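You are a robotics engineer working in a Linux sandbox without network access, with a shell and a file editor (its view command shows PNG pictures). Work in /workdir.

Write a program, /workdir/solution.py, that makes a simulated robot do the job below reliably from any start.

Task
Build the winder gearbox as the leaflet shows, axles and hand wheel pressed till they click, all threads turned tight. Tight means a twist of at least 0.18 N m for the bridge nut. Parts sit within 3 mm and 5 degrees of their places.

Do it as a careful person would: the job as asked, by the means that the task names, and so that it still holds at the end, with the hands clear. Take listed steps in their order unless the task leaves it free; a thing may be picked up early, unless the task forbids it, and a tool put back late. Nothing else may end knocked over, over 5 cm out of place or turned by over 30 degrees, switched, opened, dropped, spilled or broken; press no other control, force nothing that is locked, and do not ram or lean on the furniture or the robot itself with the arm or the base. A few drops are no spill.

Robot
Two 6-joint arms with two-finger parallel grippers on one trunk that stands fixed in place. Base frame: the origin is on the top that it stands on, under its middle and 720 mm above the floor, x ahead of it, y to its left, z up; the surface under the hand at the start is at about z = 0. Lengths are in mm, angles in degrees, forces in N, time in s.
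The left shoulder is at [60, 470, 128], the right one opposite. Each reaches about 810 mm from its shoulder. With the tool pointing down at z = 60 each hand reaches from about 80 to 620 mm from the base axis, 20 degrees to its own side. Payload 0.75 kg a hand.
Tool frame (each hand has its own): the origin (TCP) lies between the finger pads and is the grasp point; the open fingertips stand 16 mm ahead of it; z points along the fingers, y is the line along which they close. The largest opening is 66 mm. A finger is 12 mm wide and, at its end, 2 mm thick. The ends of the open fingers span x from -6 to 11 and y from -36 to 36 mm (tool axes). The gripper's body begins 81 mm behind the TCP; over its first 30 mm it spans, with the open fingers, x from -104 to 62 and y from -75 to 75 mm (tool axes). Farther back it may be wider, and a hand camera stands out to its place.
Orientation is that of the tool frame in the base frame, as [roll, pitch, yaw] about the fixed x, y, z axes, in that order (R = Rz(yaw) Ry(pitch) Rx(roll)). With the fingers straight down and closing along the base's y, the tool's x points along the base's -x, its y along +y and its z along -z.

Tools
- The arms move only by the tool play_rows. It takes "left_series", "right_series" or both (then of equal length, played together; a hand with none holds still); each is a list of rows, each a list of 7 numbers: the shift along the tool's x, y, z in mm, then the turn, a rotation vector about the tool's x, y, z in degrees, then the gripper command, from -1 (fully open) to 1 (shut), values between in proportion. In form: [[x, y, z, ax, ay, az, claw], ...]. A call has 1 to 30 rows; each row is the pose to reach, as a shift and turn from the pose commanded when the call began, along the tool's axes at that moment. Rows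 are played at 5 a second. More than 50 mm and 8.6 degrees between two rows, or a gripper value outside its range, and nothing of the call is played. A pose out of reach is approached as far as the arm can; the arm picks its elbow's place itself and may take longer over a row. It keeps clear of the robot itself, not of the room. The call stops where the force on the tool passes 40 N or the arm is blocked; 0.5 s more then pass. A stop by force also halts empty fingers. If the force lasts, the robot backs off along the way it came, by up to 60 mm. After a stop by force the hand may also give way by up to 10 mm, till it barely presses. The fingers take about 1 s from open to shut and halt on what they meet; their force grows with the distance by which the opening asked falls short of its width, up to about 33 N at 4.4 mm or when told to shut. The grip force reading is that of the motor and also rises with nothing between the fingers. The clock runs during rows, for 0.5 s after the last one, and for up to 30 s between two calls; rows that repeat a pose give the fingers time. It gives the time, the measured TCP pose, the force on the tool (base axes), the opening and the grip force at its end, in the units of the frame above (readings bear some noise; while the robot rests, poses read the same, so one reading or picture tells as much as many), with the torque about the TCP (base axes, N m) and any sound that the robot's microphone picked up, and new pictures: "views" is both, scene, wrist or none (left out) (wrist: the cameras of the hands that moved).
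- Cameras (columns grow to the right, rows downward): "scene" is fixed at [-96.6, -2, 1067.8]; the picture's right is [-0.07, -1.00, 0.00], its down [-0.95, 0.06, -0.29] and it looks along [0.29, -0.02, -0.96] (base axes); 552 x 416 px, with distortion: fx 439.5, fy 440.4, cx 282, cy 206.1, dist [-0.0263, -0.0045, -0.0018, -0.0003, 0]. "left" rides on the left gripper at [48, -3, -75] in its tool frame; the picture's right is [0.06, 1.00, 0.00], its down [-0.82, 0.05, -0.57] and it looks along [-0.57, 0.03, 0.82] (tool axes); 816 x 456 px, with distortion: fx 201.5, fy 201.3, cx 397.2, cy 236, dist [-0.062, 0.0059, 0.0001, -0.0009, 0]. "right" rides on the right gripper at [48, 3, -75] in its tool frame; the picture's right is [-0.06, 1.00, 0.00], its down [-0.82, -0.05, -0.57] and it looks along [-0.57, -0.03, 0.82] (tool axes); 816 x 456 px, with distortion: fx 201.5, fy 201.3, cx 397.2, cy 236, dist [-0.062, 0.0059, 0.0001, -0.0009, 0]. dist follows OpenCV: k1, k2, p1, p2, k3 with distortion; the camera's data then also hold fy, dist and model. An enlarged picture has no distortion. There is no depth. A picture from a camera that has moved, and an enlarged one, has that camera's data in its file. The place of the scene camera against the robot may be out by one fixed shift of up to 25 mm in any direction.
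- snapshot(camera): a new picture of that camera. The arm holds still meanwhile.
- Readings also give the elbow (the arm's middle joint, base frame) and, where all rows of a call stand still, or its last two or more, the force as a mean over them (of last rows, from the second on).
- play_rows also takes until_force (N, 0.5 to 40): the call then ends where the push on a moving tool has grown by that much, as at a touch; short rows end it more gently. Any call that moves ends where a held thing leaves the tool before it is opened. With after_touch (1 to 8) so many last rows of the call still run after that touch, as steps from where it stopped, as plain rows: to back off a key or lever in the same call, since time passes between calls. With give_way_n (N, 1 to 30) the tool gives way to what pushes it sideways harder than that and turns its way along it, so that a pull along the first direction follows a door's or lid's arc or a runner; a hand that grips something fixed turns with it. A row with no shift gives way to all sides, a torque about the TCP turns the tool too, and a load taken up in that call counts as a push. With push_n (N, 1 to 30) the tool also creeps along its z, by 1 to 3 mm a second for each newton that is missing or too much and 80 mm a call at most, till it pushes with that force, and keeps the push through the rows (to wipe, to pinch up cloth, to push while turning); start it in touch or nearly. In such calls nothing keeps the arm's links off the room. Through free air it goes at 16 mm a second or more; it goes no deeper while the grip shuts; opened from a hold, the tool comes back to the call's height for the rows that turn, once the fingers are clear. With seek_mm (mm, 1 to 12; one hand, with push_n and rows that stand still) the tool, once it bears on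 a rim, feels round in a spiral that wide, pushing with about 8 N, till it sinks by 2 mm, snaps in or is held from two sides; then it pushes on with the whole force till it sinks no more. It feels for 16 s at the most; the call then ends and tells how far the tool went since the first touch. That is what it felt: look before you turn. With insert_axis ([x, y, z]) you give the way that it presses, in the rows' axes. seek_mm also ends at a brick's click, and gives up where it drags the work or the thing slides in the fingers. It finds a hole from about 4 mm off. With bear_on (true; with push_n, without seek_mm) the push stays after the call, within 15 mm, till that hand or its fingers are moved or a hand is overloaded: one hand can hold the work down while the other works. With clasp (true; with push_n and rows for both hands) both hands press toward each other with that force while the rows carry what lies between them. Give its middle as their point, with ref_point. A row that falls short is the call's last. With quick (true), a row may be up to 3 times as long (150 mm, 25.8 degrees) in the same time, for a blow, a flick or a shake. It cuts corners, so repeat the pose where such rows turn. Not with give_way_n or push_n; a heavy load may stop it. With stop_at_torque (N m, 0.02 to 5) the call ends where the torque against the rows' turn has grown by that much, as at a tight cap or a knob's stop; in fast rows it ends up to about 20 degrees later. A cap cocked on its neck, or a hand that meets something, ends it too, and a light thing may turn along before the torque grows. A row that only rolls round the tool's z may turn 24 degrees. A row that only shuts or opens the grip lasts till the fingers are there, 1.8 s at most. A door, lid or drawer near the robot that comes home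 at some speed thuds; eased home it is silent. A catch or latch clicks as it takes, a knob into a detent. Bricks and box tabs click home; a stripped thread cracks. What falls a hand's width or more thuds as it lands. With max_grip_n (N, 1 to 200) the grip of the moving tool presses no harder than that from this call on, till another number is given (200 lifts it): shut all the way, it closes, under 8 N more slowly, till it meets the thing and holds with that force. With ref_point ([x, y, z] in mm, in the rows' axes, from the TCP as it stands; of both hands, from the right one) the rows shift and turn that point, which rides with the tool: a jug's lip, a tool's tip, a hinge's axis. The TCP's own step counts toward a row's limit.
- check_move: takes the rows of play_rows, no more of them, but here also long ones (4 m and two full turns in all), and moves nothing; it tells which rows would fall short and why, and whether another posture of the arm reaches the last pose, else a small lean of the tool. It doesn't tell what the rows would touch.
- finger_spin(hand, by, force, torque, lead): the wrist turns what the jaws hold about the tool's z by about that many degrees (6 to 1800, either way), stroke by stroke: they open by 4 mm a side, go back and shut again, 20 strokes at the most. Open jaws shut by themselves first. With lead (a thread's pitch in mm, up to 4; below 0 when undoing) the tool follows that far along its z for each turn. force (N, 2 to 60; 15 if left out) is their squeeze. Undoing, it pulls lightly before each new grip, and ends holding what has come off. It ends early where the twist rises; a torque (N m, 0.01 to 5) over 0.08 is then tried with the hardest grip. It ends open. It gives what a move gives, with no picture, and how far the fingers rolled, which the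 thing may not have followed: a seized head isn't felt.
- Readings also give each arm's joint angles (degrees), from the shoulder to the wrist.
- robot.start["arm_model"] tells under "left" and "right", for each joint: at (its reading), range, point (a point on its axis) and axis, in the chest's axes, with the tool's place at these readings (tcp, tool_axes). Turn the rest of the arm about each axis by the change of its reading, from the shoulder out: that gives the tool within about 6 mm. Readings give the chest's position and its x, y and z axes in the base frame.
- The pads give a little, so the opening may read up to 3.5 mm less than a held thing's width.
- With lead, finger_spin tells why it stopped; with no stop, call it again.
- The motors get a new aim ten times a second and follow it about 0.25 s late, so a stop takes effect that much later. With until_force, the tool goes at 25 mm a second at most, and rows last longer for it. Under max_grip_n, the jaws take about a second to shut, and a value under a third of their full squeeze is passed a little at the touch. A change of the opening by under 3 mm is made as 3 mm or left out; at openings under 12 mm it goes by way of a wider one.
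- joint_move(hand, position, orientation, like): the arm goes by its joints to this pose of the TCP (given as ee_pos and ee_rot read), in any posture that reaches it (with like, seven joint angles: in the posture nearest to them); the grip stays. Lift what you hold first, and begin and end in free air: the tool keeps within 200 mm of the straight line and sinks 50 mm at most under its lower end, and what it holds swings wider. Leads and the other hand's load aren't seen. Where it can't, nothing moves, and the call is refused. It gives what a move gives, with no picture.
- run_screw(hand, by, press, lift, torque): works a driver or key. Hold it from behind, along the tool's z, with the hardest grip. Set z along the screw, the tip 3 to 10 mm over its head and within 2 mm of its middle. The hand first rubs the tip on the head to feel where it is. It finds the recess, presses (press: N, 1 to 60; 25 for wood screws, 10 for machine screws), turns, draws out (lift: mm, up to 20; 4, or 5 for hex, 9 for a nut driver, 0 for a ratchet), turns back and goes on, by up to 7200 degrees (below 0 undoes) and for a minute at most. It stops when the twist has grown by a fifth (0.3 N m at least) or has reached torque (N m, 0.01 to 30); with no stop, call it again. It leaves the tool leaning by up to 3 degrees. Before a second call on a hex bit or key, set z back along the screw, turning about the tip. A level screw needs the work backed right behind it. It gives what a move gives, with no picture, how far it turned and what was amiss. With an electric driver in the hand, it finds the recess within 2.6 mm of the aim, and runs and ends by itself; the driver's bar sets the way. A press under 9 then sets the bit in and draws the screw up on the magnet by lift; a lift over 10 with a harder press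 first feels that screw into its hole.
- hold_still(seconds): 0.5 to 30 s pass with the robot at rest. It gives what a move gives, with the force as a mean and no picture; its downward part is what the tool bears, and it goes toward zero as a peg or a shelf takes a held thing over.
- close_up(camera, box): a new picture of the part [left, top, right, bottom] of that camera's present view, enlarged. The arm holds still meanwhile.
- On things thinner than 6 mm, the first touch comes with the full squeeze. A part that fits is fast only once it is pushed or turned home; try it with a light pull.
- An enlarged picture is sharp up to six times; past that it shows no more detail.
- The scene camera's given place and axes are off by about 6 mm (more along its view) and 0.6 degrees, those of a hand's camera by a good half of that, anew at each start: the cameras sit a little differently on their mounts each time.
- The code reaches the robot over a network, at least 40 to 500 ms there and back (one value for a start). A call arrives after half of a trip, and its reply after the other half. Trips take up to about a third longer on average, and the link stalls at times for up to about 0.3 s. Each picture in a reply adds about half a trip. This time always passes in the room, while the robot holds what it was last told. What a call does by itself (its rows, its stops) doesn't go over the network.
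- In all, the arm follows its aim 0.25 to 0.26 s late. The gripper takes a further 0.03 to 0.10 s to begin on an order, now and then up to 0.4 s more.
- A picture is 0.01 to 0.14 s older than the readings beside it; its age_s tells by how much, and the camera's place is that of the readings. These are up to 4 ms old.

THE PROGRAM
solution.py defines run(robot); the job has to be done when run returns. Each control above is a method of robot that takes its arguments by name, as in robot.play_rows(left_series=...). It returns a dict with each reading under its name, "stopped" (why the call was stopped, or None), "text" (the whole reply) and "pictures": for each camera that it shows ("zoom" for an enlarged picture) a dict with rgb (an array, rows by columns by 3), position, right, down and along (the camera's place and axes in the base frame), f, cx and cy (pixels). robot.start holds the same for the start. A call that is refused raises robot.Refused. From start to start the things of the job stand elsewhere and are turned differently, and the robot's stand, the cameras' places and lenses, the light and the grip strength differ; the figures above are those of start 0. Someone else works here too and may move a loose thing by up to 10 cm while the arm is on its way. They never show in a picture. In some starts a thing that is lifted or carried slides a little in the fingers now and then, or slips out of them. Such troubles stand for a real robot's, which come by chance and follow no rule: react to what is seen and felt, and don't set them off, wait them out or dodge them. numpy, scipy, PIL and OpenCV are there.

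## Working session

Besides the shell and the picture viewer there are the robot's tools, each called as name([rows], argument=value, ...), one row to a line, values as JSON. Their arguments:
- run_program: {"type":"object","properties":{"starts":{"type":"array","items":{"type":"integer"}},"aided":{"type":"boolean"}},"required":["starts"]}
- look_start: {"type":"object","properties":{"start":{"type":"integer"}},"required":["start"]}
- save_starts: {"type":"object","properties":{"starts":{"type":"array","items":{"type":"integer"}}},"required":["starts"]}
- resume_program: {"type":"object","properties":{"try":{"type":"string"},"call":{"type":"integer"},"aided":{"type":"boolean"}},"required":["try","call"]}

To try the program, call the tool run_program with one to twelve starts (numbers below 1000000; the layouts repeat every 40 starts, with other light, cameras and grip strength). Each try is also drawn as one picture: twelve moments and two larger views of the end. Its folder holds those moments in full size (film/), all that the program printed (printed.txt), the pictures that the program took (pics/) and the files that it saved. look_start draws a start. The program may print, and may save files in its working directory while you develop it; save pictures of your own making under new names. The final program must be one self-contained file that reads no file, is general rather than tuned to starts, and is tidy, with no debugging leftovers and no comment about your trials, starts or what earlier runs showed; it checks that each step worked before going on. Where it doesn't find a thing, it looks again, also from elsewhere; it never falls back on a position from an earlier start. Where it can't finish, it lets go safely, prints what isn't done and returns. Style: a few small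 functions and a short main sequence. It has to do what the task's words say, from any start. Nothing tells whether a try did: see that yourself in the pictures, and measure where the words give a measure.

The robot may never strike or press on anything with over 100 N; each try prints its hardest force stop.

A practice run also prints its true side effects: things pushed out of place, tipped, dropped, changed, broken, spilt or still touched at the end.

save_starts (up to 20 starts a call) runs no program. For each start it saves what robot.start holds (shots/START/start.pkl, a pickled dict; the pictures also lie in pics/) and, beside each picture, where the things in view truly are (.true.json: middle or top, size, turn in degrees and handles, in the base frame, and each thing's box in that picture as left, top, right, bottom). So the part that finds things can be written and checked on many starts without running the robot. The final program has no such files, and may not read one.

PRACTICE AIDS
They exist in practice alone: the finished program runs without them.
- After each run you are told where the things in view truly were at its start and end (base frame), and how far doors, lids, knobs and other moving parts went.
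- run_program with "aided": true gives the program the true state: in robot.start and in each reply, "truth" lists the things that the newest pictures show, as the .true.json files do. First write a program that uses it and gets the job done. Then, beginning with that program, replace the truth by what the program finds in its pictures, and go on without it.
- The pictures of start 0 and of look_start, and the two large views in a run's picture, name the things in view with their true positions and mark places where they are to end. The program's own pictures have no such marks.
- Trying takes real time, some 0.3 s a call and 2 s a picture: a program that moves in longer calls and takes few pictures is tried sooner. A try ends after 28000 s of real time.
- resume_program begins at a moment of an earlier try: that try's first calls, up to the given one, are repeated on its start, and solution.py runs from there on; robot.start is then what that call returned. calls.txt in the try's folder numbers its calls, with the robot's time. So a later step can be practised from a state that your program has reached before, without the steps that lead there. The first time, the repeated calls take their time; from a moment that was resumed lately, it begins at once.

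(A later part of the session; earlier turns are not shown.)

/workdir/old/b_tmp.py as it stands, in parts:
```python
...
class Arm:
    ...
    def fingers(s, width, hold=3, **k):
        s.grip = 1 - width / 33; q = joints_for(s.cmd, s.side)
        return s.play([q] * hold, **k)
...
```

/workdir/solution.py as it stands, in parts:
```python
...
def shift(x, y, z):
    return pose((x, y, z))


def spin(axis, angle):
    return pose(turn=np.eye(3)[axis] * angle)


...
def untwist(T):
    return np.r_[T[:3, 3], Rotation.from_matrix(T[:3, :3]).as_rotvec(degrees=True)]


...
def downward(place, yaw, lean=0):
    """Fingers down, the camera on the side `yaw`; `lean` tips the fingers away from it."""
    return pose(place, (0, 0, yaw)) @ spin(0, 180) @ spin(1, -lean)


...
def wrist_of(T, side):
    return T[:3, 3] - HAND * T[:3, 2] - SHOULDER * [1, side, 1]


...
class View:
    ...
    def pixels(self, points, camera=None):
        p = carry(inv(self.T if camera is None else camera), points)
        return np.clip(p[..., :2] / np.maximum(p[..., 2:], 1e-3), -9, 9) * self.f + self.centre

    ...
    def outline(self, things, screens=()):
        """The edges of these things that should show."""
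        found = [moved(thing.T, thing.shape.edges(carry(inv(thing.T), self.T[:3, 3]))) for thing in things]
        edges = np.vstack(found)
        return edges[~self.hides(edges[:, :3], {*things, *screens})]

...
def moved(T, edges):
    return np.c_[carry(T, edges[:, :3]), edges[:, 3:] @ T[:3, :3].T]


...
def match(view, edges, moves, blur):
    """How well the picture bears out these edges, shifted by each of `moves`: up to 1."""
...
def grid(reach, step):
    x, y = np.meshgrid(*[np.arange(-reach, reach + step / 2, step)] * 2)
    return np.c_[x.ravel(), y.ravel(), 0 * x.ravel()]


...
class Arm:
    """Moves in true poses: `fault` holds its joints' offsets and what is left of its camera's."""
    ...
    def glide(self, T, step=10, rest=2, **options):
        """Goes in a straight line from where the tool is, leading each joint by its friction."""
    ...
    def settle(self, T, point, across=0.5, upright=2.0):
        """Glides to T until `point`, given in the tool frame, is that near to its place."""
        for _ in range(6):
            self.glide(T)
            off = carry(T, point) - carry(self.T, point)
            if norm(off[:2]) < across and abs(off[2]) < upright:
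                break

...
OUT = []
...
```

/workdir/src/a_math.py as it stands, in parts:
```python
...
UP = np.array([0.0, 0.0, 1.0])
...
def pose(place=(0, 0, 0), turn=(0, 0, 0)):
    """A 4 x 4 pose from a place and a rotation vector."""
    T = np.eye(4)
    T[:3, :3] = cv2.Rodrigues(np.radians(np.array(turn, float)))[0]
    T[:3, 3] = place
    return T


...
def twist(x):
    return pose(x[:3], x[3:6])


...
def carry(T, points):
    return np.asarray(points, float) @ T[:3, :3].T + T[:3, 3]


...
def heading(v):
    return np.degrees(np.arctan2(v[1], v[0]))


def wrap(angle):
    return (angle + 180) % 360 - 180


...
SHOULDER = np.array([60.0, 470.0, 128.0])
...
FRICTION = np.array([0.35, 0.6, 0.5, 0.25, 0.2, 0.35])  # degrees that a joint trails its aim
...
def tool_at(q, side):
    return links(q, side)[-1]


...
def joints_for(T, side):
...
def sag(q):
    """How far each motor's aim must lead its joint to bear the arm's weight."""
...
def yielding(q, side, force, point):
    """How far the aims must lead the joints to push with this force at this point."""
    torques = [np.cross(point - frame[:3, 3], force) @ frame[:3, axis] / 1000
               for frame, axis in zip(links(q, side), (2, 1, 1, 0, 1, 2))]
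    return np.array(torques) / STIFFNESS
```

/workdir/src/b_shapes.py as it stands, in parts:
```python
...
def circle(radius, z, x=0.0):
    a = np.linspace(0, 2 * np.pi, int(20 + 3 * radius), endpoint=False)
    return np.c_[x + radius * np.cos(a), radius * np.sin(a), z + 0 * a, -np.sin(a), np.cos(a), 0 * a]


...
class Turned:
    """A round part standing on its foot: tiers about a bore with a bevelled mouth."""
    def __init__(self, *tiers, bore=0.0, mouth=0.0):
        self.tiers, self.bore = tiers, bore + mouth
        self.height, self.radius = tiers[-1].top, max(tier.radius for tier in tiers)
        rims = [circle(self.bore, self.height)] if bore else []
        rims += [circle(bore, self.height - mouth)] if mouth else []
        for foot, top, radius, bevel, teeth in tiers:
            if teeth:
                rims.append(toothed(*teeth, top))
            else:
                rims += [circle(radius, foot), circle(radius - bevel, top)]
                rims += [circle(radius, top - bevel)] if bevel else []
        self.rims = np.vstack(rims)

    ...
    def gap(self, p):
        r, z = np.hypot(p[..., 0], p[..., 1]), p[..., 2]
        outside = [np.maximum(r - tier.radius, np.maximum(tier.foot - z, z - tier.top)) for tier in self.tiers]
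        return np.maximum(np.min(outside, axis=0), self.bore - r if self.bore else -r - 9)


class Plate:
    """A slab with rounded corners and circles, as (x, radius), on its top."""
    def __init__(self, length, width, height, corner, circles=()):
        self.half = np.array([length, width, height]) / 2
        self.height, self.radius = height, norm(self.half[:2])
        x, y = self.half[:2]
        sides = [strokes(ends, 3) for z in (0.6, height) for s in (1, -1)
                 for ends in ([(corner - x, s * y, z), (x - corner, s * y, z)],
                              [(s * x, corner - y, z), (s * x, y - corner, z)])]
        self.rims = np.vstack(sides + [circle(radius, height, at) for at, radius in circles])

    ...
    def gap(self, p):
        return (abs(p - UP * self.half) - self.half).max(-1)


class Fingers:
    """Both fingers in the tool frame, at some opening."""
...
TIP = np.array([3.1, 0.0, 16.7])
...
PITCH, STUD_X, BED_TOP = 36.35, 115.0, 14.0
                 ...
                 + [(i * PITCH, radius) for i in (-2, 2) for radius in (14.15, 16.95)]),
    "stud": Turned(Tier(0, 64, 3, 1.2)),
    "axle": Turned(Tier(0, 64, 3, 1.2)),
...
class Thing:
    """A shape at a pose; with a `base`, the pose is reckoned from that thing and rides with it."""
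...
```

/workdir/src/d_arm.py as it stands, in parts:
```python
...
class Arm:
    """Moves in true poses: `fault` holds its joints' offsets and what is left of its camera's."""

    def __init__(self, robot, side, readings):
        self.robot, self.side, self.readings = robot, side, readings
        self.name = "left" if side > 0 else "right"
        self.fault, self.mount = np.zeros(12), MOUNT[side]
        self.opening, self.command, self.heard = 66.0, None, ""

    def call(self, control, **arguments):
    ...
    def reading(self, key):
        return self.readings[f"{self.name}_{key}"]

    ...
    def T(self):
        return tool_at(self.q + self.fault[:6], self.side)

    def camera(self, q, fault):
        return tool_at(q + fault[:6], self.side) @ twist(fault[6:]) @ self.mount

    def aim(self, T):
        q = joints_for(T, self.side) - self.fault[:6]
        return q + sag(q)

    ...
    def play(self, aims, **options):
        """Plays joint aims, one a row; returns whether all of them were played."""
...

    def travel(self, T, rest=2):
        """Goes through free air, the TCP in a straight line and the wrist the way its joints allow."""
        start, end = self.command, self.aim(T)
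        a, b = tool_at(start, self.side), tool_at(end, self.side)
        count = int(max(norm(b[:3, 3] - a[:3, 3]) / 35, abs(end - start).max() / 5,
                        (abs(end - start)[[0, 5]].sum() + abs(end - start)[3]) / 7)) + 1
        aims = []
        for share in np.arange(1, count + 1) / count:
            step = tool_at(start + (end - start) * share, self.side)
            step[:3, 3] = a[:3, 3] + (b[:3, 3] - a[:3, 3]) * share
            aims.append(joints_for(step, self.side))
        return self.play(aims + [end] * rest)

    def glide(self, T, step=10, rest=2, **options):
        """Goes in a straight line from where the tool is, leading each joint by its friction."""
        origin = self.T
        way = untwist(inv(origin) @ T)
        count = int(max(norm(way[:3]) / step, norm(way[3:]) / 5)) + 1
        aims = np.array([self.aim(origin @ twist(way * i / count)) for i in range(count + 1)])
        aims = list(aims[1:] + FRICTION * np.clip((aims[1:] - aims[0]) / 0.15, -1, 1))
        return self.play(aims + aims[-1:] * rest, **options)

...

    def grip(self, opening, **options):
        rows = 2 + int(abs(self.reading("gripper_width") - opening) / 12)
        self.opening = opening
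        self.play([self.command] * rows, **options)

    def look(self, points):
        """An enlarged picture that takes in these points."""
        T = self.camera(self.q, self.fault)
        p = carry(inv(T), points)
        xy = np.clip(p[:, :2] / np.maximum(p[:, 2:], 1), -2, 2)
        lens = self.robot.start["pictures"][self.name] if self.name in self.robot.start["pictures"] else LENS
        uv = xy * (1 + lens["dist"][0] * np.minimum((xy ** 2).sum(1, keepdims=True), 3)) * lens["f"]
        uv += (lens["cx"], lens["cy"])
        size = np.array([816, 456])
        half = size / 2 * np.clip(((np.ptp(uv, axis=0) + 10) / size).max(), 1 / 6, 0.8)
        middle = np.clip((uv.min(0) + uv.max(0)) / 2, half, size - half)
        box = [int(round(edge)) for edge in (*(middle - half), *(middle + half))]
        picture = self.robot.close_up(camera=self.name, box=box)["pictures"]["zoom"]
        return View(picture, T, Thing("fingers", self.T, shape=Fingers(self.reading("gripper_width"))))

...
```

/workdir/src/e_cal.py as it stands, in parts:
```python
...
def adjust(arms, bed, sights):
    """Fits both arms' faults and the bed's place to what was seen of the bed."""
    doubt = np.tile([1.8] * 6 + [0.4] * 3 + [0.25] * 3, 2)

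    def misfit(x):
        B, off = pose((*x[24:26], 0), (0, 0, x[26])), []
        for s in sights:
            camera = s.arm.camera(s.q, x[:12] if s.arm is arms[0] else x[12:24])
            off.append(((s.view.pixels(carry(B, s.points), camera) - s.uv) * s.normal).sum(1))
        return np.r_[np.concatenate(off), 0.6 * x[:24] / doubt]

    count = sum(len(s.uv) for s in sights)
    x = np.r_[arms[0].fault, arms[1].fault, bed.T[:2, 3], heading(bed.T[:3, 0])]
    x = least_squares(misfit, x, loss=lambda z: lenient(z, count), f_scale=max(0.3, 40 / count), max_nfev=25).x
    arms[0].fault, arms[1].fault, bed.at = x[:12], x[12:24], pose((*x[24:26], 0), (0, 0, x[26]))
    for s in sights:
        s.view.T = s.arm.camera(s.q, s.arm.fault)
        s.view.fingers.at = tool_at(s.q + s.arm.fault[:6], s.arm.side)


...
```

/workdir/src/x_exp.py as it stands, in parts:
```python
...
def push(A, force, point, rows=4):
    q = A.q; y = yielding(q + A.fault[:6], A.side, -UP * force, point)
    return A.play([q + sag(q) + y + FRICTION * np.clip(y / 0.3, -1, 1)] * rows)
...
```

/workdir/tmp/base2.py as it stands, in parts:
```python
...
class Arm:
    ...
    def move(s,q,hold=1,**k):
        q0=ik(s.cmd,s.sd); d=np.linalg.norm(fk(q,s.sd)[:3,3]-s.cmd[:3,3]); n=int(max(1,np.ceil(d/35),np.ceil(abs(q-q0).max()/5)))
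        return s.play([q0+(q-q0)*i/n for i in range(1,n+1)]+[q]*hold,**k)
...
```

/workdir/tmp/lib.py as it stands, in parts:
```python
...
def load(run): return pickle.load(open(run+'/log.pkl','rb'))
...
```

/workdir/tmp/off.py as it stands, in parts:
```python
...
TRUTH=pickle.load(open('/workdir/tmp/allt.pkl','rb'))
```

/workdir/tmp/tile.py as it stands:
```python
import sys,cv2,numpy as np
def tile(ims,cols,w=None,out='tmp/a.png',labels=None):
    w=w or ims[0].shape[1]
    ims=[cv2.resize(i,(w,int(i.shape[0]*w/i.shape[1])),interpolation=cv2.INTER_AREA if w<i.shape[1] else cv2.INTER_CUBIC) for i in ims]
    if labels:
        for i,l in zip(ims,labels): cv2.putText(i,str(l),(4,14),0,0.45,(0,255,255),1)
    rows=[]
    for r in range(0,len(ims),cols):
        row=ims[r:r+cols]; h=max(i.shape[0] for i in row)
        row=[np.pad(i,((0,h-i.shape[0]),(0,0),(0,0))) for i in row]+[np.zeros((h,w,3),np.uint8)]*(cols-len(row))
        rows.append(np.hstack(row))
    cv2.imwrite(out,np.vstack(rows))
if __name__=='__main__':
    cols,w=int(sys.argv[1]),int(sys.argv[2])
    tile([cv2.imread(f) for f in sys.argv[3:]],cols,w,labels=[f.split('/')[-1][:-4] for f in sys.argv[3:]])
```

```bash
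cd /workdir; python3 - <<'EOF'
exec(open('/workdir/tmp/off.py').read())
s=pickle.load(open('shots/0/start.pkl','rb'))
print(s['arm_model']['left']); print(s['pictures']['left'].keys())
rows=[]
for s in range(40):
    T=TRUTH[s]; bed=T[0]; B=pose((*bed['centre'][:2],0),(0,0,bed['yaw']))
    d=lambda p:[norm(np.array(p[:2])-(60,470*k)) for k in (1,-1)]
    near=min((min(d(t['centre'])),t['name']) for t in T[1:]); far=max((min(d(t['centre'])),t['name']) for t in T[1:] if 'bridge' not in t['name'])
    pole=min((norm(t['centre'][:2]),t['name']) for t in T[1:])
    st=[min(d(carry(B,(x,0,0)))) for x in (-115,115,-72.7,0,72.7)]
    br=[t for t in T if 'bridge' in t['name']][0]
    P=np.array([t['centre'][:2] for t in T[1:] if 'bridge' not in t['name'] and 'axle' not in t['name']]); R=np.array([t['size'][0]/2 for t in T[1:] if 'bridge' not in t['name'] and 'axle' not in t['name']])
    D=norm(P[:,None]-P,axis=2)-R-R[:,None]+np.eye(len(P))*999
    print(s,'near %.0f %s'%near,'| far %.0f %s'%far,'| pole %.0f'%pole[0],'| studs/holes',np.round(st),'bridge',np.round(d(br['centre'])),np.round(d(bed['centre'])),wrap(bed['yaw']-br['yaw']),'gap %.0f'%D.min())
EOF
```

```text
{'at': [51.93, 17.07, 0.0, 67.54, 0.05, 96.54, 51.71], 'range': [[-175.0, 175.0], [-104.0, 70.0], [0.0, 0.0], [2.0, 178.0], [-175.0, 175.0], [-105.0, 126.0], [-175.0, 175.0]], 'point': [[60.0, 470.0, -48.0], [60.0, 470.0, 0.0], [60.0, 470.0, 0.0], [149.4, 355.8, 269.3], [272.2, 199.1, 288.1], [333.6, 120.7, 297.5], [332.2, 122.3, 192.7]], 'axis': [[0.0, 0.0, -1.0], [0.7873, 0.6166, 0.0], [0.0, 0.0, 0.0], [0.7873, 0.6166, 0.0], [-0.6139, 0.7838, -0.0938], [0.7873, 0.6165, -0.0008], [0.0131, -0.0154, 0.9998]], 'slides': [False, False, False, False, False, False, False], 'tcp': [331.0, 123.8, 97.8], 'tool_axes': [[-0.9999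, 0.0031, 0.0124], [0.0033, 0.9999, 0.0154], [-0.0123, 0.0154, -0.9998]]}
dict_keys(['position', 'right', 'down', 'along', 'f', 'cx', 'cy', 'fy', 'dist', 'model', 'age_s', 'rgb'])
0 near 139 input gear | far 408 double gear | pole 190 | studs/holes [367. 414. 400. 460. 456.] bridge [519. 587.] [460. 529.] -12.0 gap 48
1 near 214 input gear | far 478 pillar | pole 197 | studs/holes [458. 410. 493. 507. 445.] bridge [588. 572.] [557. 507.] -1.0 gap 37
2 near 176 double gear | far 517 long spacer | pole 168 | studs/holes [421. 429. 458. 523. 464.] bridge [588. 572.] [523. 526.] 2.0 gap 30
3 near 141 double gear | far 489 gear axle | pole 213 | studs/holes [340. 402. 341. 354. 381.] bridge [655. 481.] [619. 354.] -116.0 gap 26
4 near 171 pillar | far 395 double gear | pole 151 | studs/holes [400. 420. 438. 506. 455.] bridge [519. 587.] [519. 506.] 176.0 gap 36
5 near 142 double gear | far 416 gear axle | pole 309 | studs/holes [415. 425. 444. 498. 467.] bridge [565. 583.] [498. 538.] -10.0 gap 53
6 near 160 double gear | far 426 double gear | pole 267 | studs/holes [417. 334. 458. 443. 374.] bridge [519. 587.] [443. 528.] -180.0 gap 34
7 near 148 double gear | far 493 pillar | pole 152 | studs/holes [527. 351. 513. 448. 385.] bridge [689. 484.] [623. 448.] -8.0 gap 41
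8 near 133 double gear | far 479 pillar | pole 200 | studs/holes [433. 409. 470. 510. 446.] bridge [664. 486.] [534. 510.] -4.0 gap 57
9 near 169 double gear | far 464 double gear | pole 142 | studs/holes [354. 447. 392. 459. 484.] bridge [600. 499.] [459. 551.] 8.0 gap 24
10 near 165 double gear | far 418 gear axle | pole 226 | studs/holes [344. 480. 385. 455. 500.] bridge [634. 530.] [542. 455.] 146.0 gap 30
11 near 185 long spacer | far 410 gear axle | pole 174 | studs/holes [399. 417. 433. 496. 456.] bridge [592. 519.] [496. 525.] 2.0 gap 35
12 near 118 pillar | far 428 double gear | pole 199 | studs/holes [348. 419. 385. 452. 460.] bridge [509. 565.] [452. 531.] -19.0 gap 28
13 near 160 long spacer | far 447 double gear | pole 176 | studs/holes [336. 430. 374. 442. 470.] bridge [431. 617.] [442. 540.] 4.0 gap 38
14 near 162 input gear | far 418 medium spacer | pole 148 | studs/holes [372. 451. 414. 486. 478.] bridge [618. 523.] [529. 486.] 160.0 gap 44
15 near 225 double gear | far 451 medium spacer | pole 151 | studs/holes [407. 409. 444. 509. 446.] bridge [586. 564.] [509. 513.] -9.0 gap 47
16 near 156 double gear | far 422 gear axle | pole 227 | studs/holes [434. 417. 470. 517. 453.] bridge [588. 572.] [534. 517.] 0.0 gap 60
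17 near 171 double gear | far 423 double gear | pole 266 | studs/holes [359. 467. 401. 473. 496.] bridge [574. 578.] [549. 473.] 155.0 gap 32
18 near 151 double gear | far 422 gear axle | pole 213 | studs/holes [411. 451. 444. 505. 488.] bridge [586. 568.] [505. 553.] -5.0 gap 39
19 near 180 double gear | far 369 gear axle | pole 148 | studs/holes [419. 386. 458. 486. 422.] bridge [631. 480.] [527. 486.] 6.0 gap 37
20 near 149 double gear | far 486 gear axle | pole 211 | studs/holes [521. 339. 492. 430. 371.] bridge [638. 514.] [626. 430.] 4.0 gap 47
21 near 164 double gear | far 540 short spacer | pole 194 | studs/holes [414. 238. 377. 318. 264.] bridge [672. 495.] [650. 318.] -58.0 gap 20
22 near 139 double gear | far 445 gear axle | pole 186 | studs/holes [356. 485. 398. 469. 514.] bridge [602. 556.] [469. 567.] 19.0 gap 45
23 near 157 input gear | far 401 pillar | pole 234 | studs/holes [516. 327. 481. 418. 359.] bridge [622. 527.] [557. 418.] -53.0 gap 31
24 near 144 double gear | far 488 gear axle | pole 126 | studs/holes [441. 222. 400. 330. 261.] bridge [654. 499.] [662. 330.] -14.0 gap 58
25 near 132 double gear | far 376 double gear | pole 136 | studs/holes [391. 418. 427. 491. 457.] bridge [519. 587.] [491. 526.] -3.0 gap 58
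26 near 171 double gear | far 388 medium spacer | pole 259 | studs/holes [391. 422. 425. 486. 462.] bridge [537. 576.] [532. 486.] -180.0 gap 28
27 near 232 long spacer | far 406 double gear | pole 109 | studs/holes [379. 429. 411. 471. 470.] bridge [551. 547.] [471. 541.] -10.0 gap 27
28 near 145 long spacer | far 417 double gear | pole 108 | studs/holes [437. 401. 475. 497. 435.] bridge [553. 586.] [542. 497.] 10.0 gap 41
29 near 154 pillar | far 432 pillar | pole 134 | studs/holes [432. 408. 470. 504. 443.] bridge [601. 537.] [537. 504.] 5.0 gap 55
30 near 169 double gear | far 399 medium spacer | pole 258 | studs/holes [432. 422. 466. 525. 459.] bridge [583. 570.] [528. 525.] -8.0 gap 32
31 near 179 long spacer | far 422 gear axle | pole 120 | studs/holes [437. 432. 474. 523. 464.] bridge [594. 568.] [541. 523.] 5.0 gap 38
32 near 185 double gear | far 535 medium spacer | pole 345 | studs/holes [452. 343. 486. 456. 384.] bridge [588. 572.] [456. 547.] -168.0 gap 43
33 near 129 medium spacer | far 470 short spacer | pole 112 | studs/holes [441. 416. 480. 508. 449.] bridge [592. 563.] [547. 508.] 6.0 gap 47
34 near 187 pillar | far 402 short spacer | pole 194 | studs/holes [453. 399. 492. 490. 431.] bridge [565. 589.] [560. 490.] 0.0 gap 50
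35 near 165 pillar | far 422 gear axle | pole 117 | studs/holes [427. 422. 463. 523. 458.] bridge [649. 508.] [526. 523.] -5.0 gap 43
36 near 153 double gear | far 398 gear axle | pole 125 | studs/holes [414. 476. 446. 496. 480.] bridge [588. 572.] [506. 496.] 53.0 gap 31
37 near 145 input gear | far 477 short spacer | pole 214 | studs/holes [445. 422. 480. 522. 458.] bridge [584. 573.] [542. 522.] -2.0 gap 57
38 near 145 input gear | far 540 long spacer | pole 107 | studs/holes [392. 433. 390. 397. 416.] bridge [675. 485.] [581. 397.] 83.0 gap 26
39 near 145 input gear | far 454 pillar | pole 170 | studs/holes [319. 402. 361. 434. 442.] bridge [566. 516.] [513. 434.] -179.0 gap 36
```

```bash
cd /workdir; cp -r src old/src_v1; python3 - <<'EOF'
import re
p='src/d_arm.py'; s=open(p).read()
s=s.replace('''    """Moves in true poses: `fault` holds its joints' offsets and what is left of its camera's."""''','''    """Moves in true poses: `fault` holds the offsets of its joints and of its hand."""''')
s=s.replace('''        return tool_at(self.q + self.fault[:6], self.side)

    def camera(self, q, fault):
        return tool_at(q + fault[:6], self.side) @ twist(fault[6:]) @ self.mount

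    def aim(self, T):
        q = joints_for(T, self.side) - self.fault[:6]
''','''        return self.tool(self.q, self.fault)

    @property
    def width(self):
        return self.reading("gripper_width")

    def tool(self, q, fault):
        return tool_at(q + fault[:6], self.side) @ twist(fault[6:])

    def aim(self, T):
        q = joints_for(T @ inv(twist(self.fault[6:])), self.side) - self.fault[:6]
''')
a=s.index('    def travel'); b=s.index('    def glide')
s=s[:a]+'''    def travel(self, T, rest=2):
        """Goes through free air, swinging round the shoulder, the wrist the way its joints allow."""
        start, end, axis = self.command, self.aim(T), SHOULDER * [1, self.side, 0]
        a, b = (tool_at(q, self.side)[:3, 3] - axis for q in (start, end))
        ends = np.array([(np.radians(heading(p)), norm(p[:2]), p[2]) for p in (a, b)])
        turn = abs(end - start)
        count = int(max(norm(np.diff(ends, axis=0) * (ends[:, 1].max(), 1, 1)) / 35, turn.max() / 5,
                        turn[[0, 3, 5]].sum() / 7)) + 1
        aims = []
        for share in np.arange(1, count + 1) / count:
            angle, radius, z = ends[0] + (ends[1] - ends[0]) * share
            step = tool_at(start + (end - start) * share, self.side)
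            step[:3, 3] = axis + (min(radius * np.cos(angle), max(a[0], b[0], 220)), radius * np.sin(angle), z)
            aims.append(joints_for(step, self.side))
        return self.play(aims + [end] * rest)

'''+s[b:]
s=s.replace('''    def grip(self, opening, **options):
        rows = 2 + int(abs(self.reading("gripper_width") - opening) / 12)''','''    def push(self, force, point):
        """Bears down on a point with about this force, each joint led by just what it yields."""
        lead = yielding(self.q + self.fault[:6], self.side, -UP * force, point)
        self.play([self.q + sag(self.q) + lead + FRICTION * np.clip(lead / 0.3, -1, 1)] * 4)

    def grip(self, opening, **options):
        rows = 2 + int(abs(self.width - opening) / 12)''')
s=s.replace("T = self.camera(self.q, self.fault)","T = self.T @ self.mount").replace('Fingers(self.reading("gripper_width"))','Fingers(self.width)')
open(p,'w').write(s)
p='src/e_cal.py'; s=open(p).read()
s=s.replace("camera = s.arm.camera(s.q, x[:12] if s.arm is arms[0] else x[12:24])","camera = s.arm.tool(s.q, x[:12] if s.arm is arms[0] else x[12:24]) @ s.arm.mount")
s=s.replace('''        s.view.T = s.arm.camera(s.q, s.arm.fault)
        s.view.fingers.at = tool_at(s.q + s.arm.fault[:6], s.arm.side)
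''','''        s.view.fingers.at = s.arm.tool(s.q, s.arm.fault)
        s.view.T = s.view.fingers.at @ s.arm.mount
''')
open(p,'w').write(s)
EOF
ls runs/009_start21/pics | head -40; python3 tmp/tile.py 4 480 $(ls runs/009_start21/pics/*zoom.png | head -24)
```

```text
000_left.json
000_left.png
000_right.json
000_right.png
000_scene.json
000_scene.png
006_zoom.json
006_zoom.png
009_zoom.json
009_zoom.png
013_zoom.json
013_zoom.png
016_zoom.json
016_zoom.png
020_zoom.json
020_zoom.png
024_zoom.json
024_zoom.png
027_zoom.json
027_zoom.png
031_zoom.json
031_zoom.png
034_zoom.json
034_zoom.png
038_zoom.json
038_zoom.png
043_zoom.json
043_zoom.png
049_zoom.json
049_zoom.png
054_zoom.json
054_zoom.png
059_zoom.json
059_zoom.png
064_zoom.json
064_zoom.png
070_zoom.json
070_zoom.png
075_zoom.json
075_zoom.png
```

View /workdir/tmp/a.png

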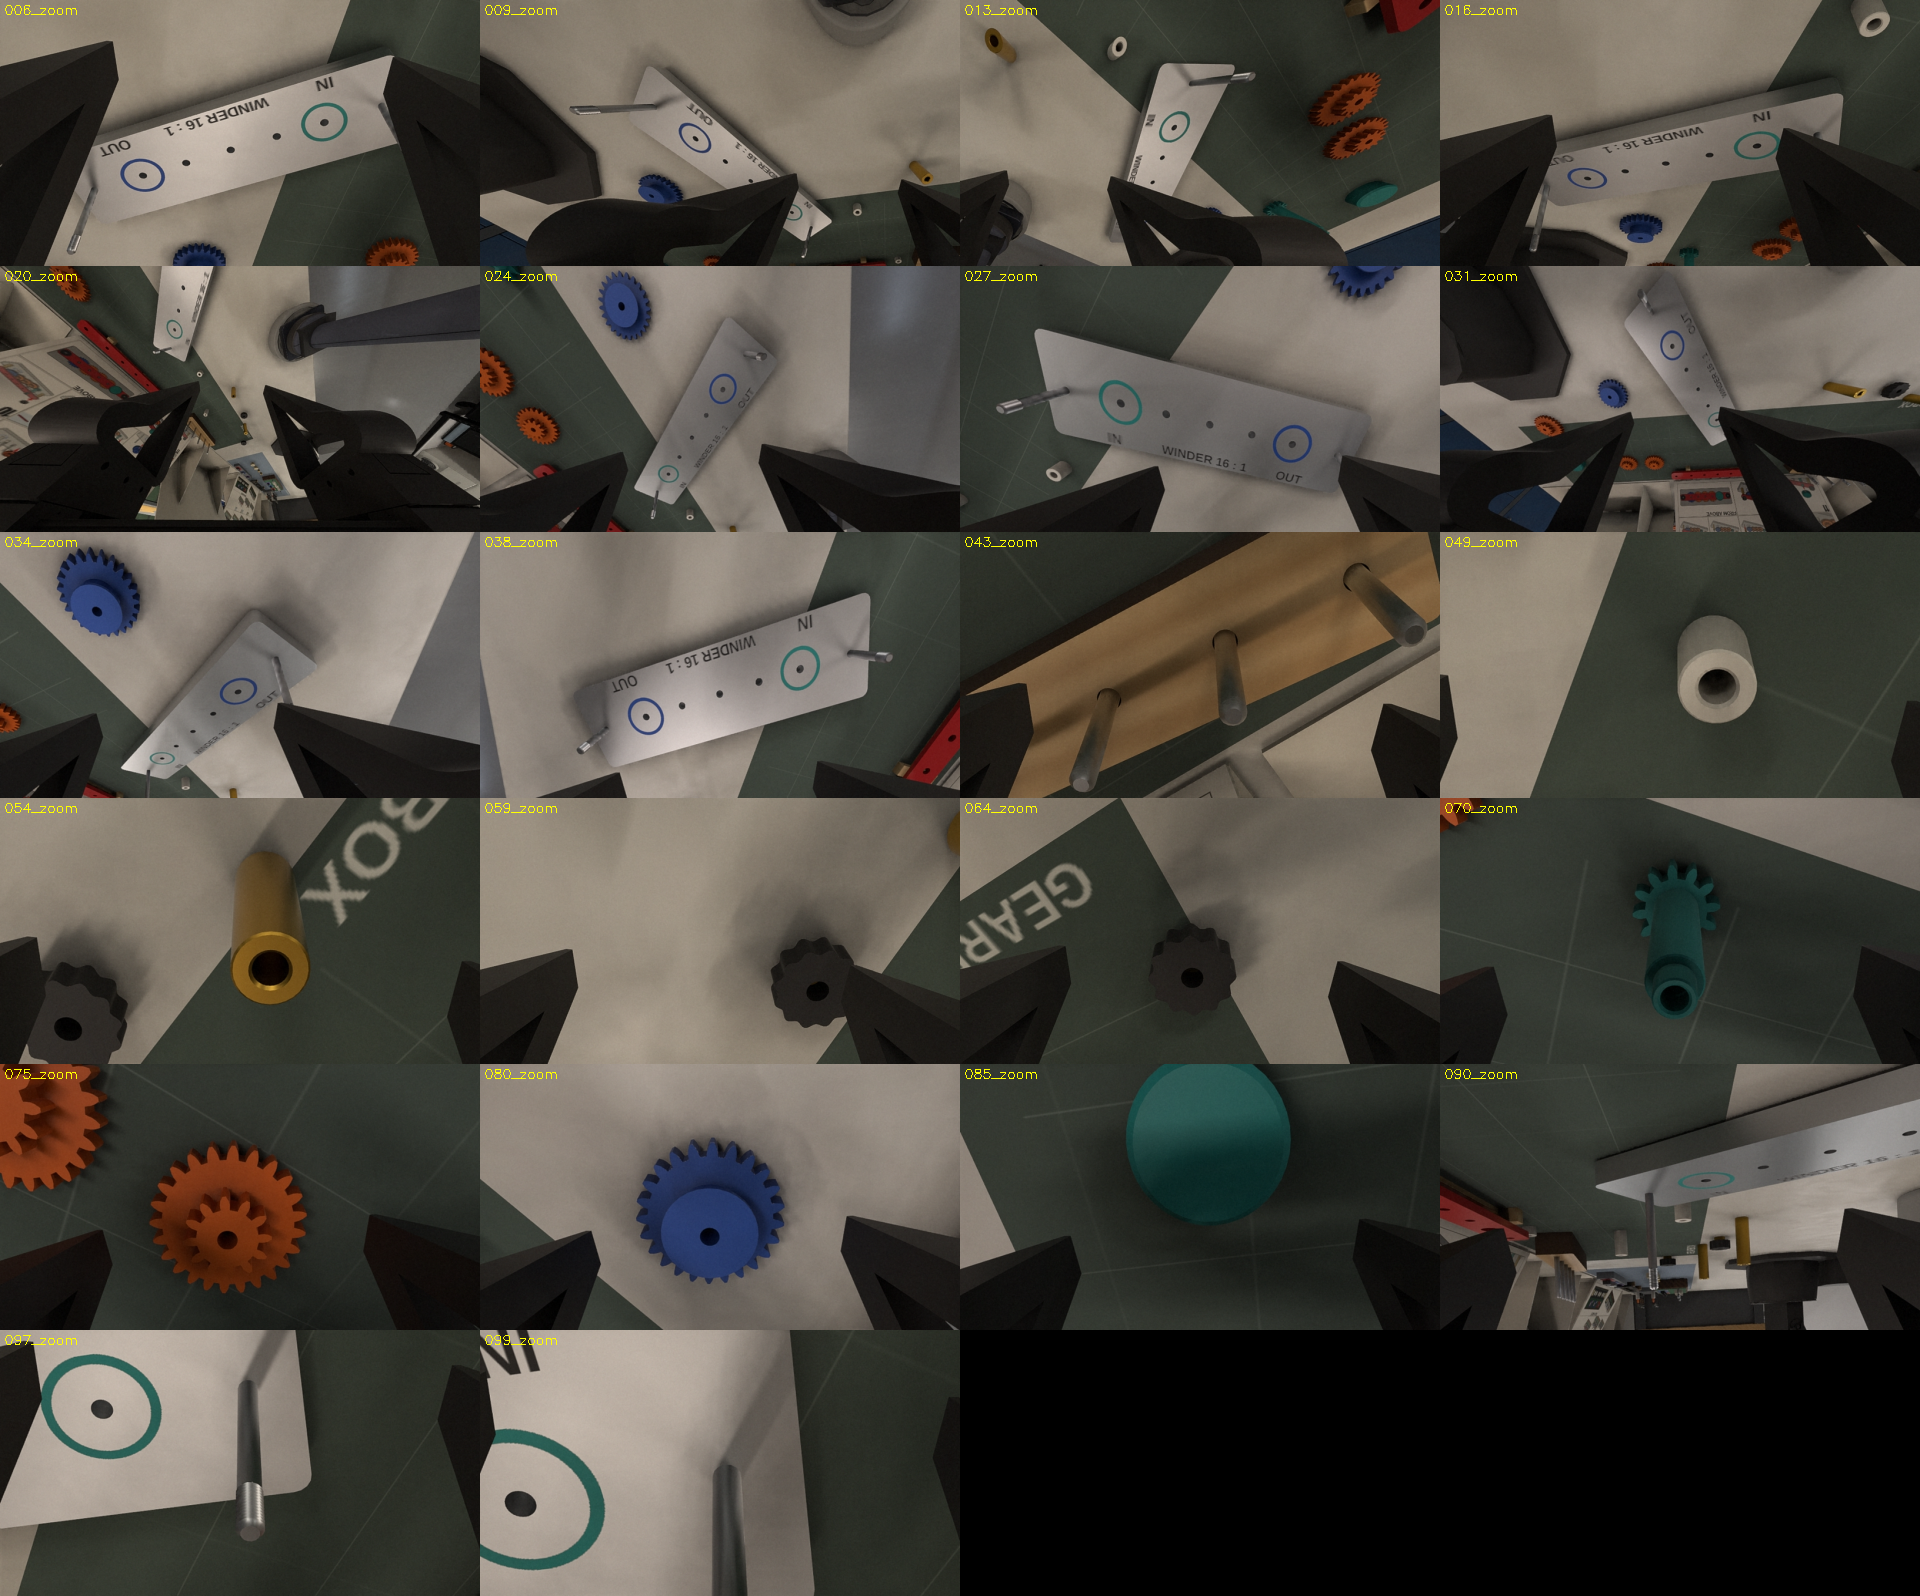

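```bash
cd /workdir; python3 - <<'EOF'
p='src/b_shapes.py'; s=open(p).read()
s=s.replace('''    "stud": Turned(''','''    "bridge": Plate(256, 30, 6, 6, [(x, 3.3) for x in (-STUD_X, -PITCH, 0, PITCH, 2 * PITCH, STUD_X)] + [(-2 * PITCH, 7.3)]),
    "stud": Turned(''')
s=s.replace('''        self.height, self.radius = tiers[-1].top, max(tier.radius for tier in tiers)
''','''        self.height, self.radius = tiers[-1].top, max(tier.radius for tier in tiers)
        self.half = np.array([self.radius, self.radius, self.height / 2])
        self.teeth = [tier.teeth[0] for tier in tiers if tier.teeth]
''')
s=s.replace('''        self.height, self.radius = height, norm(self.half[:2])
''','''        self.height, self.teeth = height, []
''')
s=s.rstrip('\n')+'''

    @property
    def place(self):
        return self.T[:3, 3]

    def cage(self, margin):
        """The corners of a box round it."""
        x, y = self.shape.half[:2] + margin
        return carry(self.T, [(i * x, j * y, z) for i in (1, -1) for j in (1, -1) for z in (0, self.shape.height)])
'''
open(p,'w').write(s)
EOF
cat > src/f_plan.py <<'EOF'


# ---------------------------------------------------------------- room for the hand

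Grip = namedtuple("Grip", "height width")
GRIPS = {"axle": Grip(27, 6), "short spacer": Grip(4, 13), "medium spacer": Grip(10, 13),
         "long spacer": Grip(18, 13), "pillar": Grip(36, 13), "input gear": Grip(42, 14),
         "double gear": Grip(11.5, 27), "output gear": Grip(13, 30.6), "bridge": Grip(0, 30),
         "nut": Grip(8, 26), "hand wheel": Grip(7, 44)}
CLEAR = 95.0  # whatever is carried this high passes over everything
HAND_BOXES = np.array([[(-35, -75, -111), (30, 75, -81)], [(-120, -25, -140), (-60, 25, -88)],
                       [(30, -25, -110), (62, 25, -68)], [(-45, -40, -240), (45, 40, -111)]], float)
HAND_CORNERS = np.array([np.where((i & 1, i & 2, i & 4), *box) for box in HAND_BOXES for i in range(8)])
TRUNK = np.vstack([circle(radius, z, x)[:, :3] + (0, y, 0) for x, y, radius, heights in (
    (0, 0, 45, (20, 50)), (0, 0, 25, range(70, 400, 20)),
    *((SHOULDER[0], side * SHOULDER[1], radius, heights) for side in (1, -1)
      for radius, heights in ((105, (15,)), (55, range(30, 200, 20))))) for z in heights])


def hand_at(point, yaw, lean=0):
    """The tool's pose with the fingertips at this point."""
    return downward(point, yaw, lean) @ pose(-TIP)


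def strain(T, side):
    """How awkward this pose is for an arm; infinite out of reach."""
    span = norm(wrist_of(T, side))
    if span > 592:
        return np.inf
    q = joints_for(T, side)
    if abs(q[5]) > 160 or abs(q[0]) > 150 or not 15 < q[4] < 122:
        return np.inf
    return (q[5] / 110) ** 2 + (max(0, span - 555) / 25) ** 2


def clearance(T, opening, points, backdrop):
    """How near the hand comes to these points and to the leaning backdrop on its way down to T."""
    p = carry(inv(T), points - UP * np.arange(0, 60, 12)[:, None, None])
    boxes = [np.maximum(low - p, p - high).max(-1).min() for low, high in HAND_BOXES]
    corners = carry(T, HAND_CORNERS)
    return min(Fingers(opening).gap(p).min(), *boxes, (backdrop + 0.7 * corners[:, 2] - corners[:, 0]).min())


def stance(bench, arm, part, foot, lean, yaws=range(0, 360, 15)):
    """The cost and yaw of the best way for this arm to hold a part that stands at `foot`."""
    grip = GRIPS[part.name]
    points = np.vstack([TRUNK] + [carry(thing.T, thing.shape.rims[::3, :3]) for thing in bench.others(part)
                                  if norm((thing.place - foot)[:2]) > 5 and not isinstance(thing.shape, Plate)])
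    points = points[norm((points - foot)[:, :2], axis=1) < 260]
    options = [(np.inf, 0)]
    for yaw in yaws:
        low, high = (hand_at((*foot[:2], z + grip.height), yaw, lean) for z in (foot[2], CLEAR))
        cost = max(strain(low, arm.side), strain(high, arm.side))
        if cost < min(options)[0]:
            room = clearance(low, grip.width + 14, np.vstack([points, -999 * UP]), bench.backdrop)
            options.append((cost + max(0, 14 - room) ** 2 / 20 + 30 * (room < 2), yaw))
    return min(options)


Move = namedtuple("Move", "cost arm lean pick_yaw place_yaw")


def direct_move(bench, arm, part, start, goal):
    """The best way for one arm to bring a part from one pose to another."""
    moves = []
    for lean in (0, 8, 16):
        if part.name == "bridge":
            ways = [[[heading(T[:3, 0]) + flip] for T in (start, goal)] for flip in (0, 180)]
        else:
            ways = [[range(0, 360, 15)] * 2]
        for yaws in ways:
            (a, pick_yaw), (b, place_yaw) = (stance(bench, arm, part, T[:3, 3], lean, y) for T, y in zip((start, goal), yaws))
            moves.append(Move(a + b + lean / 6, arm, lean, pick_yaw, place_yaw))
    return min(moves, key=lambda move: move.cost)
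EOF
cat > src/h_job.py <<'EOF'


# ---------------------------------------------------------------- handling


class Trouble(Exception):
    """A step went wrong."""


def locate(bench, arm, part, reach):
    """Looks for a part within `reach` of where it should stand; returns whether it is there."""
    view, screens, moves = arm.look(part.cage(reach + 3)), bench.others(part), grid(reach, 0.8)
    teeth, options = part.shape.teeth, []
    for phase in np.arange(0, 360 / min(teeth), 90 / max(teeth)) if teeth else [0]:
        guess = Thing(part.name, part.T @ spin(2, phase))
        scores = match(view, view.outline([guess], screens), moves, 0.5)
        options.append((scores.max(), pose(moves[scores.argmax()]) @ guess.T))
    guess = Thing(part.name, max(options, key=lambda option: option[0])[1])
    T, share = fit(view, guess.T, view.outline([guess], screens), np.array([3, 3, 1, 0.3, 0.3, 3]), (1, 0.6, 0.4))
    if share > 0.3:
        part.base, part.at = None, pose(T[:3, 3], (0, 0, heading(T[:3, 0])))
    return share > 0.3


def see_bed(bench, arm):
    """Finds the bed afresh from where the hand is."""
    bed = bench.bed
    view = arm.look(bed.cage(5))
    edges = view.outline([t for t in bench.things if t is bed or t.base is bed and t.name in ("stud", "axle")], bench.things)
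    T, share = fit(view, bed.T, edges, np.array([3, 3, 0.5, 0.15, 0.15, 1]), (2.5, 1.5, 1, 0.6))
    if share < 0.3:
        raise Trouble("the bed is not where it was")
    bed.at = T


def see_held(bench, arm, part):
    """Checks how the part sits in the fingers, and takes note where it has plainly shifted."""
    view = arm.look(part.cage(6))
    edges = view.outline([part])
    before = match(view, edges, np.zeros((1, 3)), 0.3)[0]
    moves = np.array([(x, 0, z) for x in np.arange(-4, 4.1, 0.5) for z in np.arange(-6, 6.1, 1)]) @ arm.T[:3, :3].T
    best = pose(moves[match(view, edges, moves, 0.4).argmax()])
    T, share = fit(view, best @ part.T, moved(best, edges), np.array([1.5, 1.5, 1.5, 1.5, 1.5, 3]), (1, 0.6, 0.4))
    after = match(view, view.outline([Thing(part.name, T)]), np.zeros((1, 3)), 0.3)[0]
    P('held', before, after, share, untwist(inv(part.T) @ T))
    if after > before + 0.2:
        part.at = inv(arm.T) @ T


def pick(bench, move, part):
    arm, grip = move.arm, GRIPS[part.name]

    def hand(height):
        yaw = move.pick_yaw
        if part.name == "bridge":
            yaw += wrap(2 * (heading(part.T[:3, 0]) - yaw)) / 2
        return hand_at(part.place + UP * height, yaw, move.lean)

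    bench.make_way(arm)
    arm.opening = 66
    arm.travel(hand(CLEAR + 5 - part.place[2]), rest=4)
    if not locate(bench, arm, part, 12):
        raise Trouble(f"the {part.name} is not where it was")
    arm.opening = grip.width + 14
    arm.glide(hand(part.shape.height + 8), step=20, rest=4)
    if not locate(bench, arm, part, 3):
        raise Trouble(f"the {part.name} is not where it was")
    arm.settle(hand(grip.height), TIP, 1.0, 1.2)
    held = inv(arm.T) @ part.T
    arm.grip(0)
    held[1, 3] -= carry(held, UP * grip.height)[1]
    part.base, part.at = arm, held
    P('gripped', arm.width, carry(inv(held), TIP))
    if abs(arm.width - grip.width + 1.7) > 2.5:
        raise Trouble(f"the fingers missed the {part.name}")
    arm.glide(pose(UP * 20) @ arm.T, rest=0)
    arm.glide(pose(UP * (CLEAR - part.place[2])) @ arm.T, step=30, rest=0)


def thread(bench, arm, part, seat, entry):
    """Lowers the held part onto its seat on the bed; at the height `entry` it meets its pin or hole."""
    def hand(z, aside=(0, 0)):
        return bench.bed.T @ shift(*aside, z - seat[2, 3]) @ seat @ inv(part.at)

    def height():
        return carry(inv(bench.bed.T), part.place)[2]

    arm.travel(hand(CLEAR), rest=0)
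    arm.glide(hand(entry + 12), step=25, rest=4)
    see_held(bench, arm, part)
    see_bed(bench, arm)
    for aside in FEELERS:
        arm.settle(hand(entry + 3.5, aside), part.at[:3, 3]); tip('hover', bench, arm, part, seat)
        arm.glide(hand(entry - 6, aside), step=3); tip('enter', bench, arm, part, seat)
        if height() < entry - 3:
            break
        arm.glide(hand(entry + 4, aside), rest=0)
    else:
        raise Trouble(f"the {part.name} does not go on")
    arm.glide(hand(seat[2, 3] - 1.5, aside), step=8); tip('down', bench, arm, part, seat)
    return hand, height


FEELERS = [(0, 0)] + [(1.7 * np.cos(a), 1.7 * np.sin(a)) for a in np.radians([0, 180, 60, 240, 120, 300])]


def let_go(arm, part, base, at):
    arm.glide(arm.T, rest=0)
    arm.grip(arm.width + 12)
    part.base, part.at = base, at
    arm.glide(pose(UP * (CLEAR + 5 - carry(arm.T, TIP)[2])) @ arm.T, step=15, rest=3)


class Bench:
    def __init__(self, arms, bed):
        self.arms, self.bed, self.backdrop = arms, bed, 395
        self.things = [bed] + [Thing("stud", shift(side * STUD_X, 0, BED_TOP), bed) for side in (-1, 1)]

    def others(self, part):
        return [thing for thing in self.things if thing is not part]

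    def make_way(self, arm):
        """Parks the other arm."""
        for other in self.arms:
            parking = downward((250, 470 * other.side, 230), 180)
            if other is not arm and norm((other.T - parking)[:3, 3]) > 40:
                other.travel(parking, rest=0)
EOF
cat > src/dev.py <<'EOF'


import pickle, os, time, traceback
np.set_printoptions(suppress=True, linewidth=200, precision=2)
LOG = []; OUT = []; BASE = [0]
class Rec:
    def __init__(s, robot): s.r = robot; s.start = robot.start; s.Refused = robot.Refused; s.last = robot.start; LOG.append(('start', {}, robot.start))
    def __getattr__(s, n):
        def f(**k):
            try: r = getattr(s.r, n)(**k)
            except Exception as e: P('REFUSED', n, str(e)[:200]); raise
            LOG.append((n, k, r))
            if 'left_ee_pos' in r: s.last = r
            if r.get('stopped'): P('STOP', r['stopped'][:200])
            for l in r['text'].split('\n'):
                if l.startswith('heard'): P(l)
            return r
        return f
def N(): return len(LOG) - 1 + BASE[0]
def P(*a): OUT.append('[%d] ' % N() + ' '.join(('%.2f' % x if isinstance(x, (float, np.floating)) else str(x)) for x in a))
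VIEWS = []
def save():
    for n, k, r in LOG: r.pop('pictures', None) if n != 'start' else None
    pickle.dump(LOG, open('log.pkl', 'wb')); open('out.txt', 'w').write('\n'.join(OUT) + '\n'); pickle.dump(VIEWS, open('views.pkl', 'wb'))
def mark(v, pts, name, im=None, col=(0, 0, 255)):
    if im is None: im = (255 * ((v.rgb[..., ::-1] - 8) / 255) ** 0.7).astype(np.uint8).copy()
    for u in v.pixels(pts[:, :3]): cv2.circle(im, (int(u[0] * 8), int(u[1] * 8)), 7, col, -1, cv2.LINE_AA, 3)
    cv2.imwrite('m%03d_%s.jpg' % (N(), name), im); return im
def say(A, tag):
    r = A.robot.last; extra = [l for l in r['text'].split('\n') if not l.startswith(('left_', 'right_', 'chest', 'time', 'left joints', 'right joints', 'stops so', 'stopped'))]
    P(tag, 't', r['time'], 'at', A.T[:3, 3], 'F', A.reading('ft_force'), 'M', A.reading('moment'), 'w', A.width, '|', (r['stopped'] or '')[:110], extra or '')
def tip(tag, bench, arm, part, seat):
    P(tag, untwist(inv(bench.bed.T @ seat) @ part.T), 'F', arm.reading('ft_force'), 'w', arm.width)
def dump(bench):
    idx = lambda b: None if b is None else ('arm', b.side) if isinstance(b, Arm) else bench.things.index(b)
    return dict(arms=[{n: np.copy(getattr(a, n)) if n in ('fault', 'mount') else getattr(a, n) for n in ('fault', 'mount', 'command', 'opening')} for a in bench.arms],
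                things=[(t.name, t.at.copy(), idx(t.base), {k: v for k, v in t.__dict__.items() if k not in ('name', 'at', 'base', 'shape')}) for t in bench.things],
                other={k: v for k, v in bench.__dict__.items() if k not in ('arms', 'bed', 'things')})
def checkpoint(bench, tag=''):
    pickle.dump(dump(bench), open('s%03d.pkl' % N(), 'wb')); P('=====', tag, 't', bench.arms[0].readings['time'])
def restore(arms, st):
    for a, d in zip(arms, st['arms']): a.__dict__.update(d)
    things = [Thing(n, at) for n, at, *_ in st['things']]
    for t, (_, _, b, extra) in zip(things, st['things']):
        t.base = None if b is None else things[b] if isinstance(b, int) else arms[b[1] < 0]; t.__dict__.update(extra)
    bench = Bench(arms, things[0]); bench.things = things; bench.__dict__.update(st['other']); return bench
BENCH = [None]
def begin(robot, run=None, call=0):
    rb = Rec(robot); readings = dict(robot.start); arms = [Arm(rb, s, readings) for s in (1, -1)]; BASE[0] = call
    if run: BENCH[0] = restore(arms, pickle.load(open(f'/workdir/runs/{run}/s{call:03d}.pkl', 'rb')))
    return rb, arms, BENCH[0]
_fit, _look = fit, Arm.look
def fit(view, T, edges, *a):
    F, share = _fit(view, T, edges, *a); import sys; who = sys._getframe(1).f_code.co_name
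    P('  fit', who, len(edges), share, untwist(inv(T) @ F), 'at', F[:3, 3])
    if len(edges): mark(view, moved(F @ inv(T), edges), who)
    return F, share
def look(self, points):
    v = _look(self, points); import sys
    VIEWS.append(dict(n=N(), who=sys._getframe(1).f_code.co_name, side=self.side, T=v.T, tool=self.T, q=self.q, width=self.width, f=v.f, centre=v.centre, state=dump(BENCH[0]) if BENCH[0] else None, truth=LOG[-1][2].get('truth'))); return v
Arm.look = look
def guarded(f):
    def run(robot):
        try: f(robot)
        except Exception: P(traceback.format_exc()[-900:])
        finally:
            if BENCH[0]: checkpoint(BENCH[0], 'end')
            save()
    return run
EOF
cat > src/x_exp.py <<'EOF'
def best_move(bench, part, goal):
    m = min((direct_move(bench, a, part, part.T, goal) for a in bench.arms), key=lambda m: m.cost)
    P('move', part.name, m.cost, m.arm.name, m[2:]); return m
def mount(bench, part, x, z, entry, release=True):
    checkpoint(bench, part.name); bed = bench.bed
    m = best_move(bench, part, bed.T @ shift(x, 0, z)); arm = m.arm
    pick(bench, m, part)
    turn = 0 if part.name == 'bridge' else heading(part.T[:3, 0]) + m.place_yaw - m.pick_yaw - heading(bed.T[:3, 0])
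    seat = pose((x, 0, z), (0, 0, turn))
    hand, height = thread(bench, arm, part, seat, entry)
    if part.name == 'axle':
        arm.heard = ''
        for F in (6, 10, 14, 18, 22):
            arm.push(F, part.place); tip(F, bench, arm, part, seat)
            if arm.heard: break
    if release:
        let_go(arm, part, bed, seat); v = arm.look(part.cage(25)); mark(v, v.outline([part], bench.things), 'done')
    return arm, seat, hand, height
def loose(bench, name): return [t for t in bench.things if t.name == name and t.base is None]
EOF
cat > tmp/mk.sh <<'EOF'
cd /workdir; cat src/[a-w]_*.py src/dev.py src/x_exp.py - > solution.py
EOF
sh tmp/mk.sh <<'EOF'
@guarded
def run(robot):
    rb, arms, _ = begin(robot); BASE[0] = 31
    st = pickle.load(open('/workdir/runs/014_start0/state.pkl', 'rb'))
    for a, d in zip(arms, st['arms']): a.__dict__.update(d)
    bench = BENCH[0] = Bench(arms, Thing('bed', st['B']))
    for t in pickle.load(open('/workdir/tmp/allt.pkl', 'rb'))[0][1:]:
        n = {'gearbox bridge': 'bridge', 'gear axle': 'axle'}.get(t['name'], t['name']); x, y = t['centre'][:2]
        bench.things.append(Thing(n, pose((x - (8 if y > 100 else 2), y + 4, t['foot_top_z'][0]), (0, 0, t['yaw']))))
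    bench.things += [Thing('axle', shift(349, 244, 6)), Thing('nut', shift(225, 236, 0)), Thing('nut', shift(246, 399, 0)), Thing('hand wheel', shift(298, -434, 0))]
    for i in (2, 1, 0, -1, -2):
        mount(bench, min(loose(bench, 'axle'), key=lambda t: t.place[1]), i * PITCH, 6, 14)
    for i, n in enumerate(('short', 'medium', 'long')):
        mount(bench, loose(bench, n + ' spacer')[0], i * PITCH, 14, 70)
    mount(bench, loose(bench, 'input gear')[0], -2 * PITCH, 14, 70)
EOF
```

```text
(no output)
```

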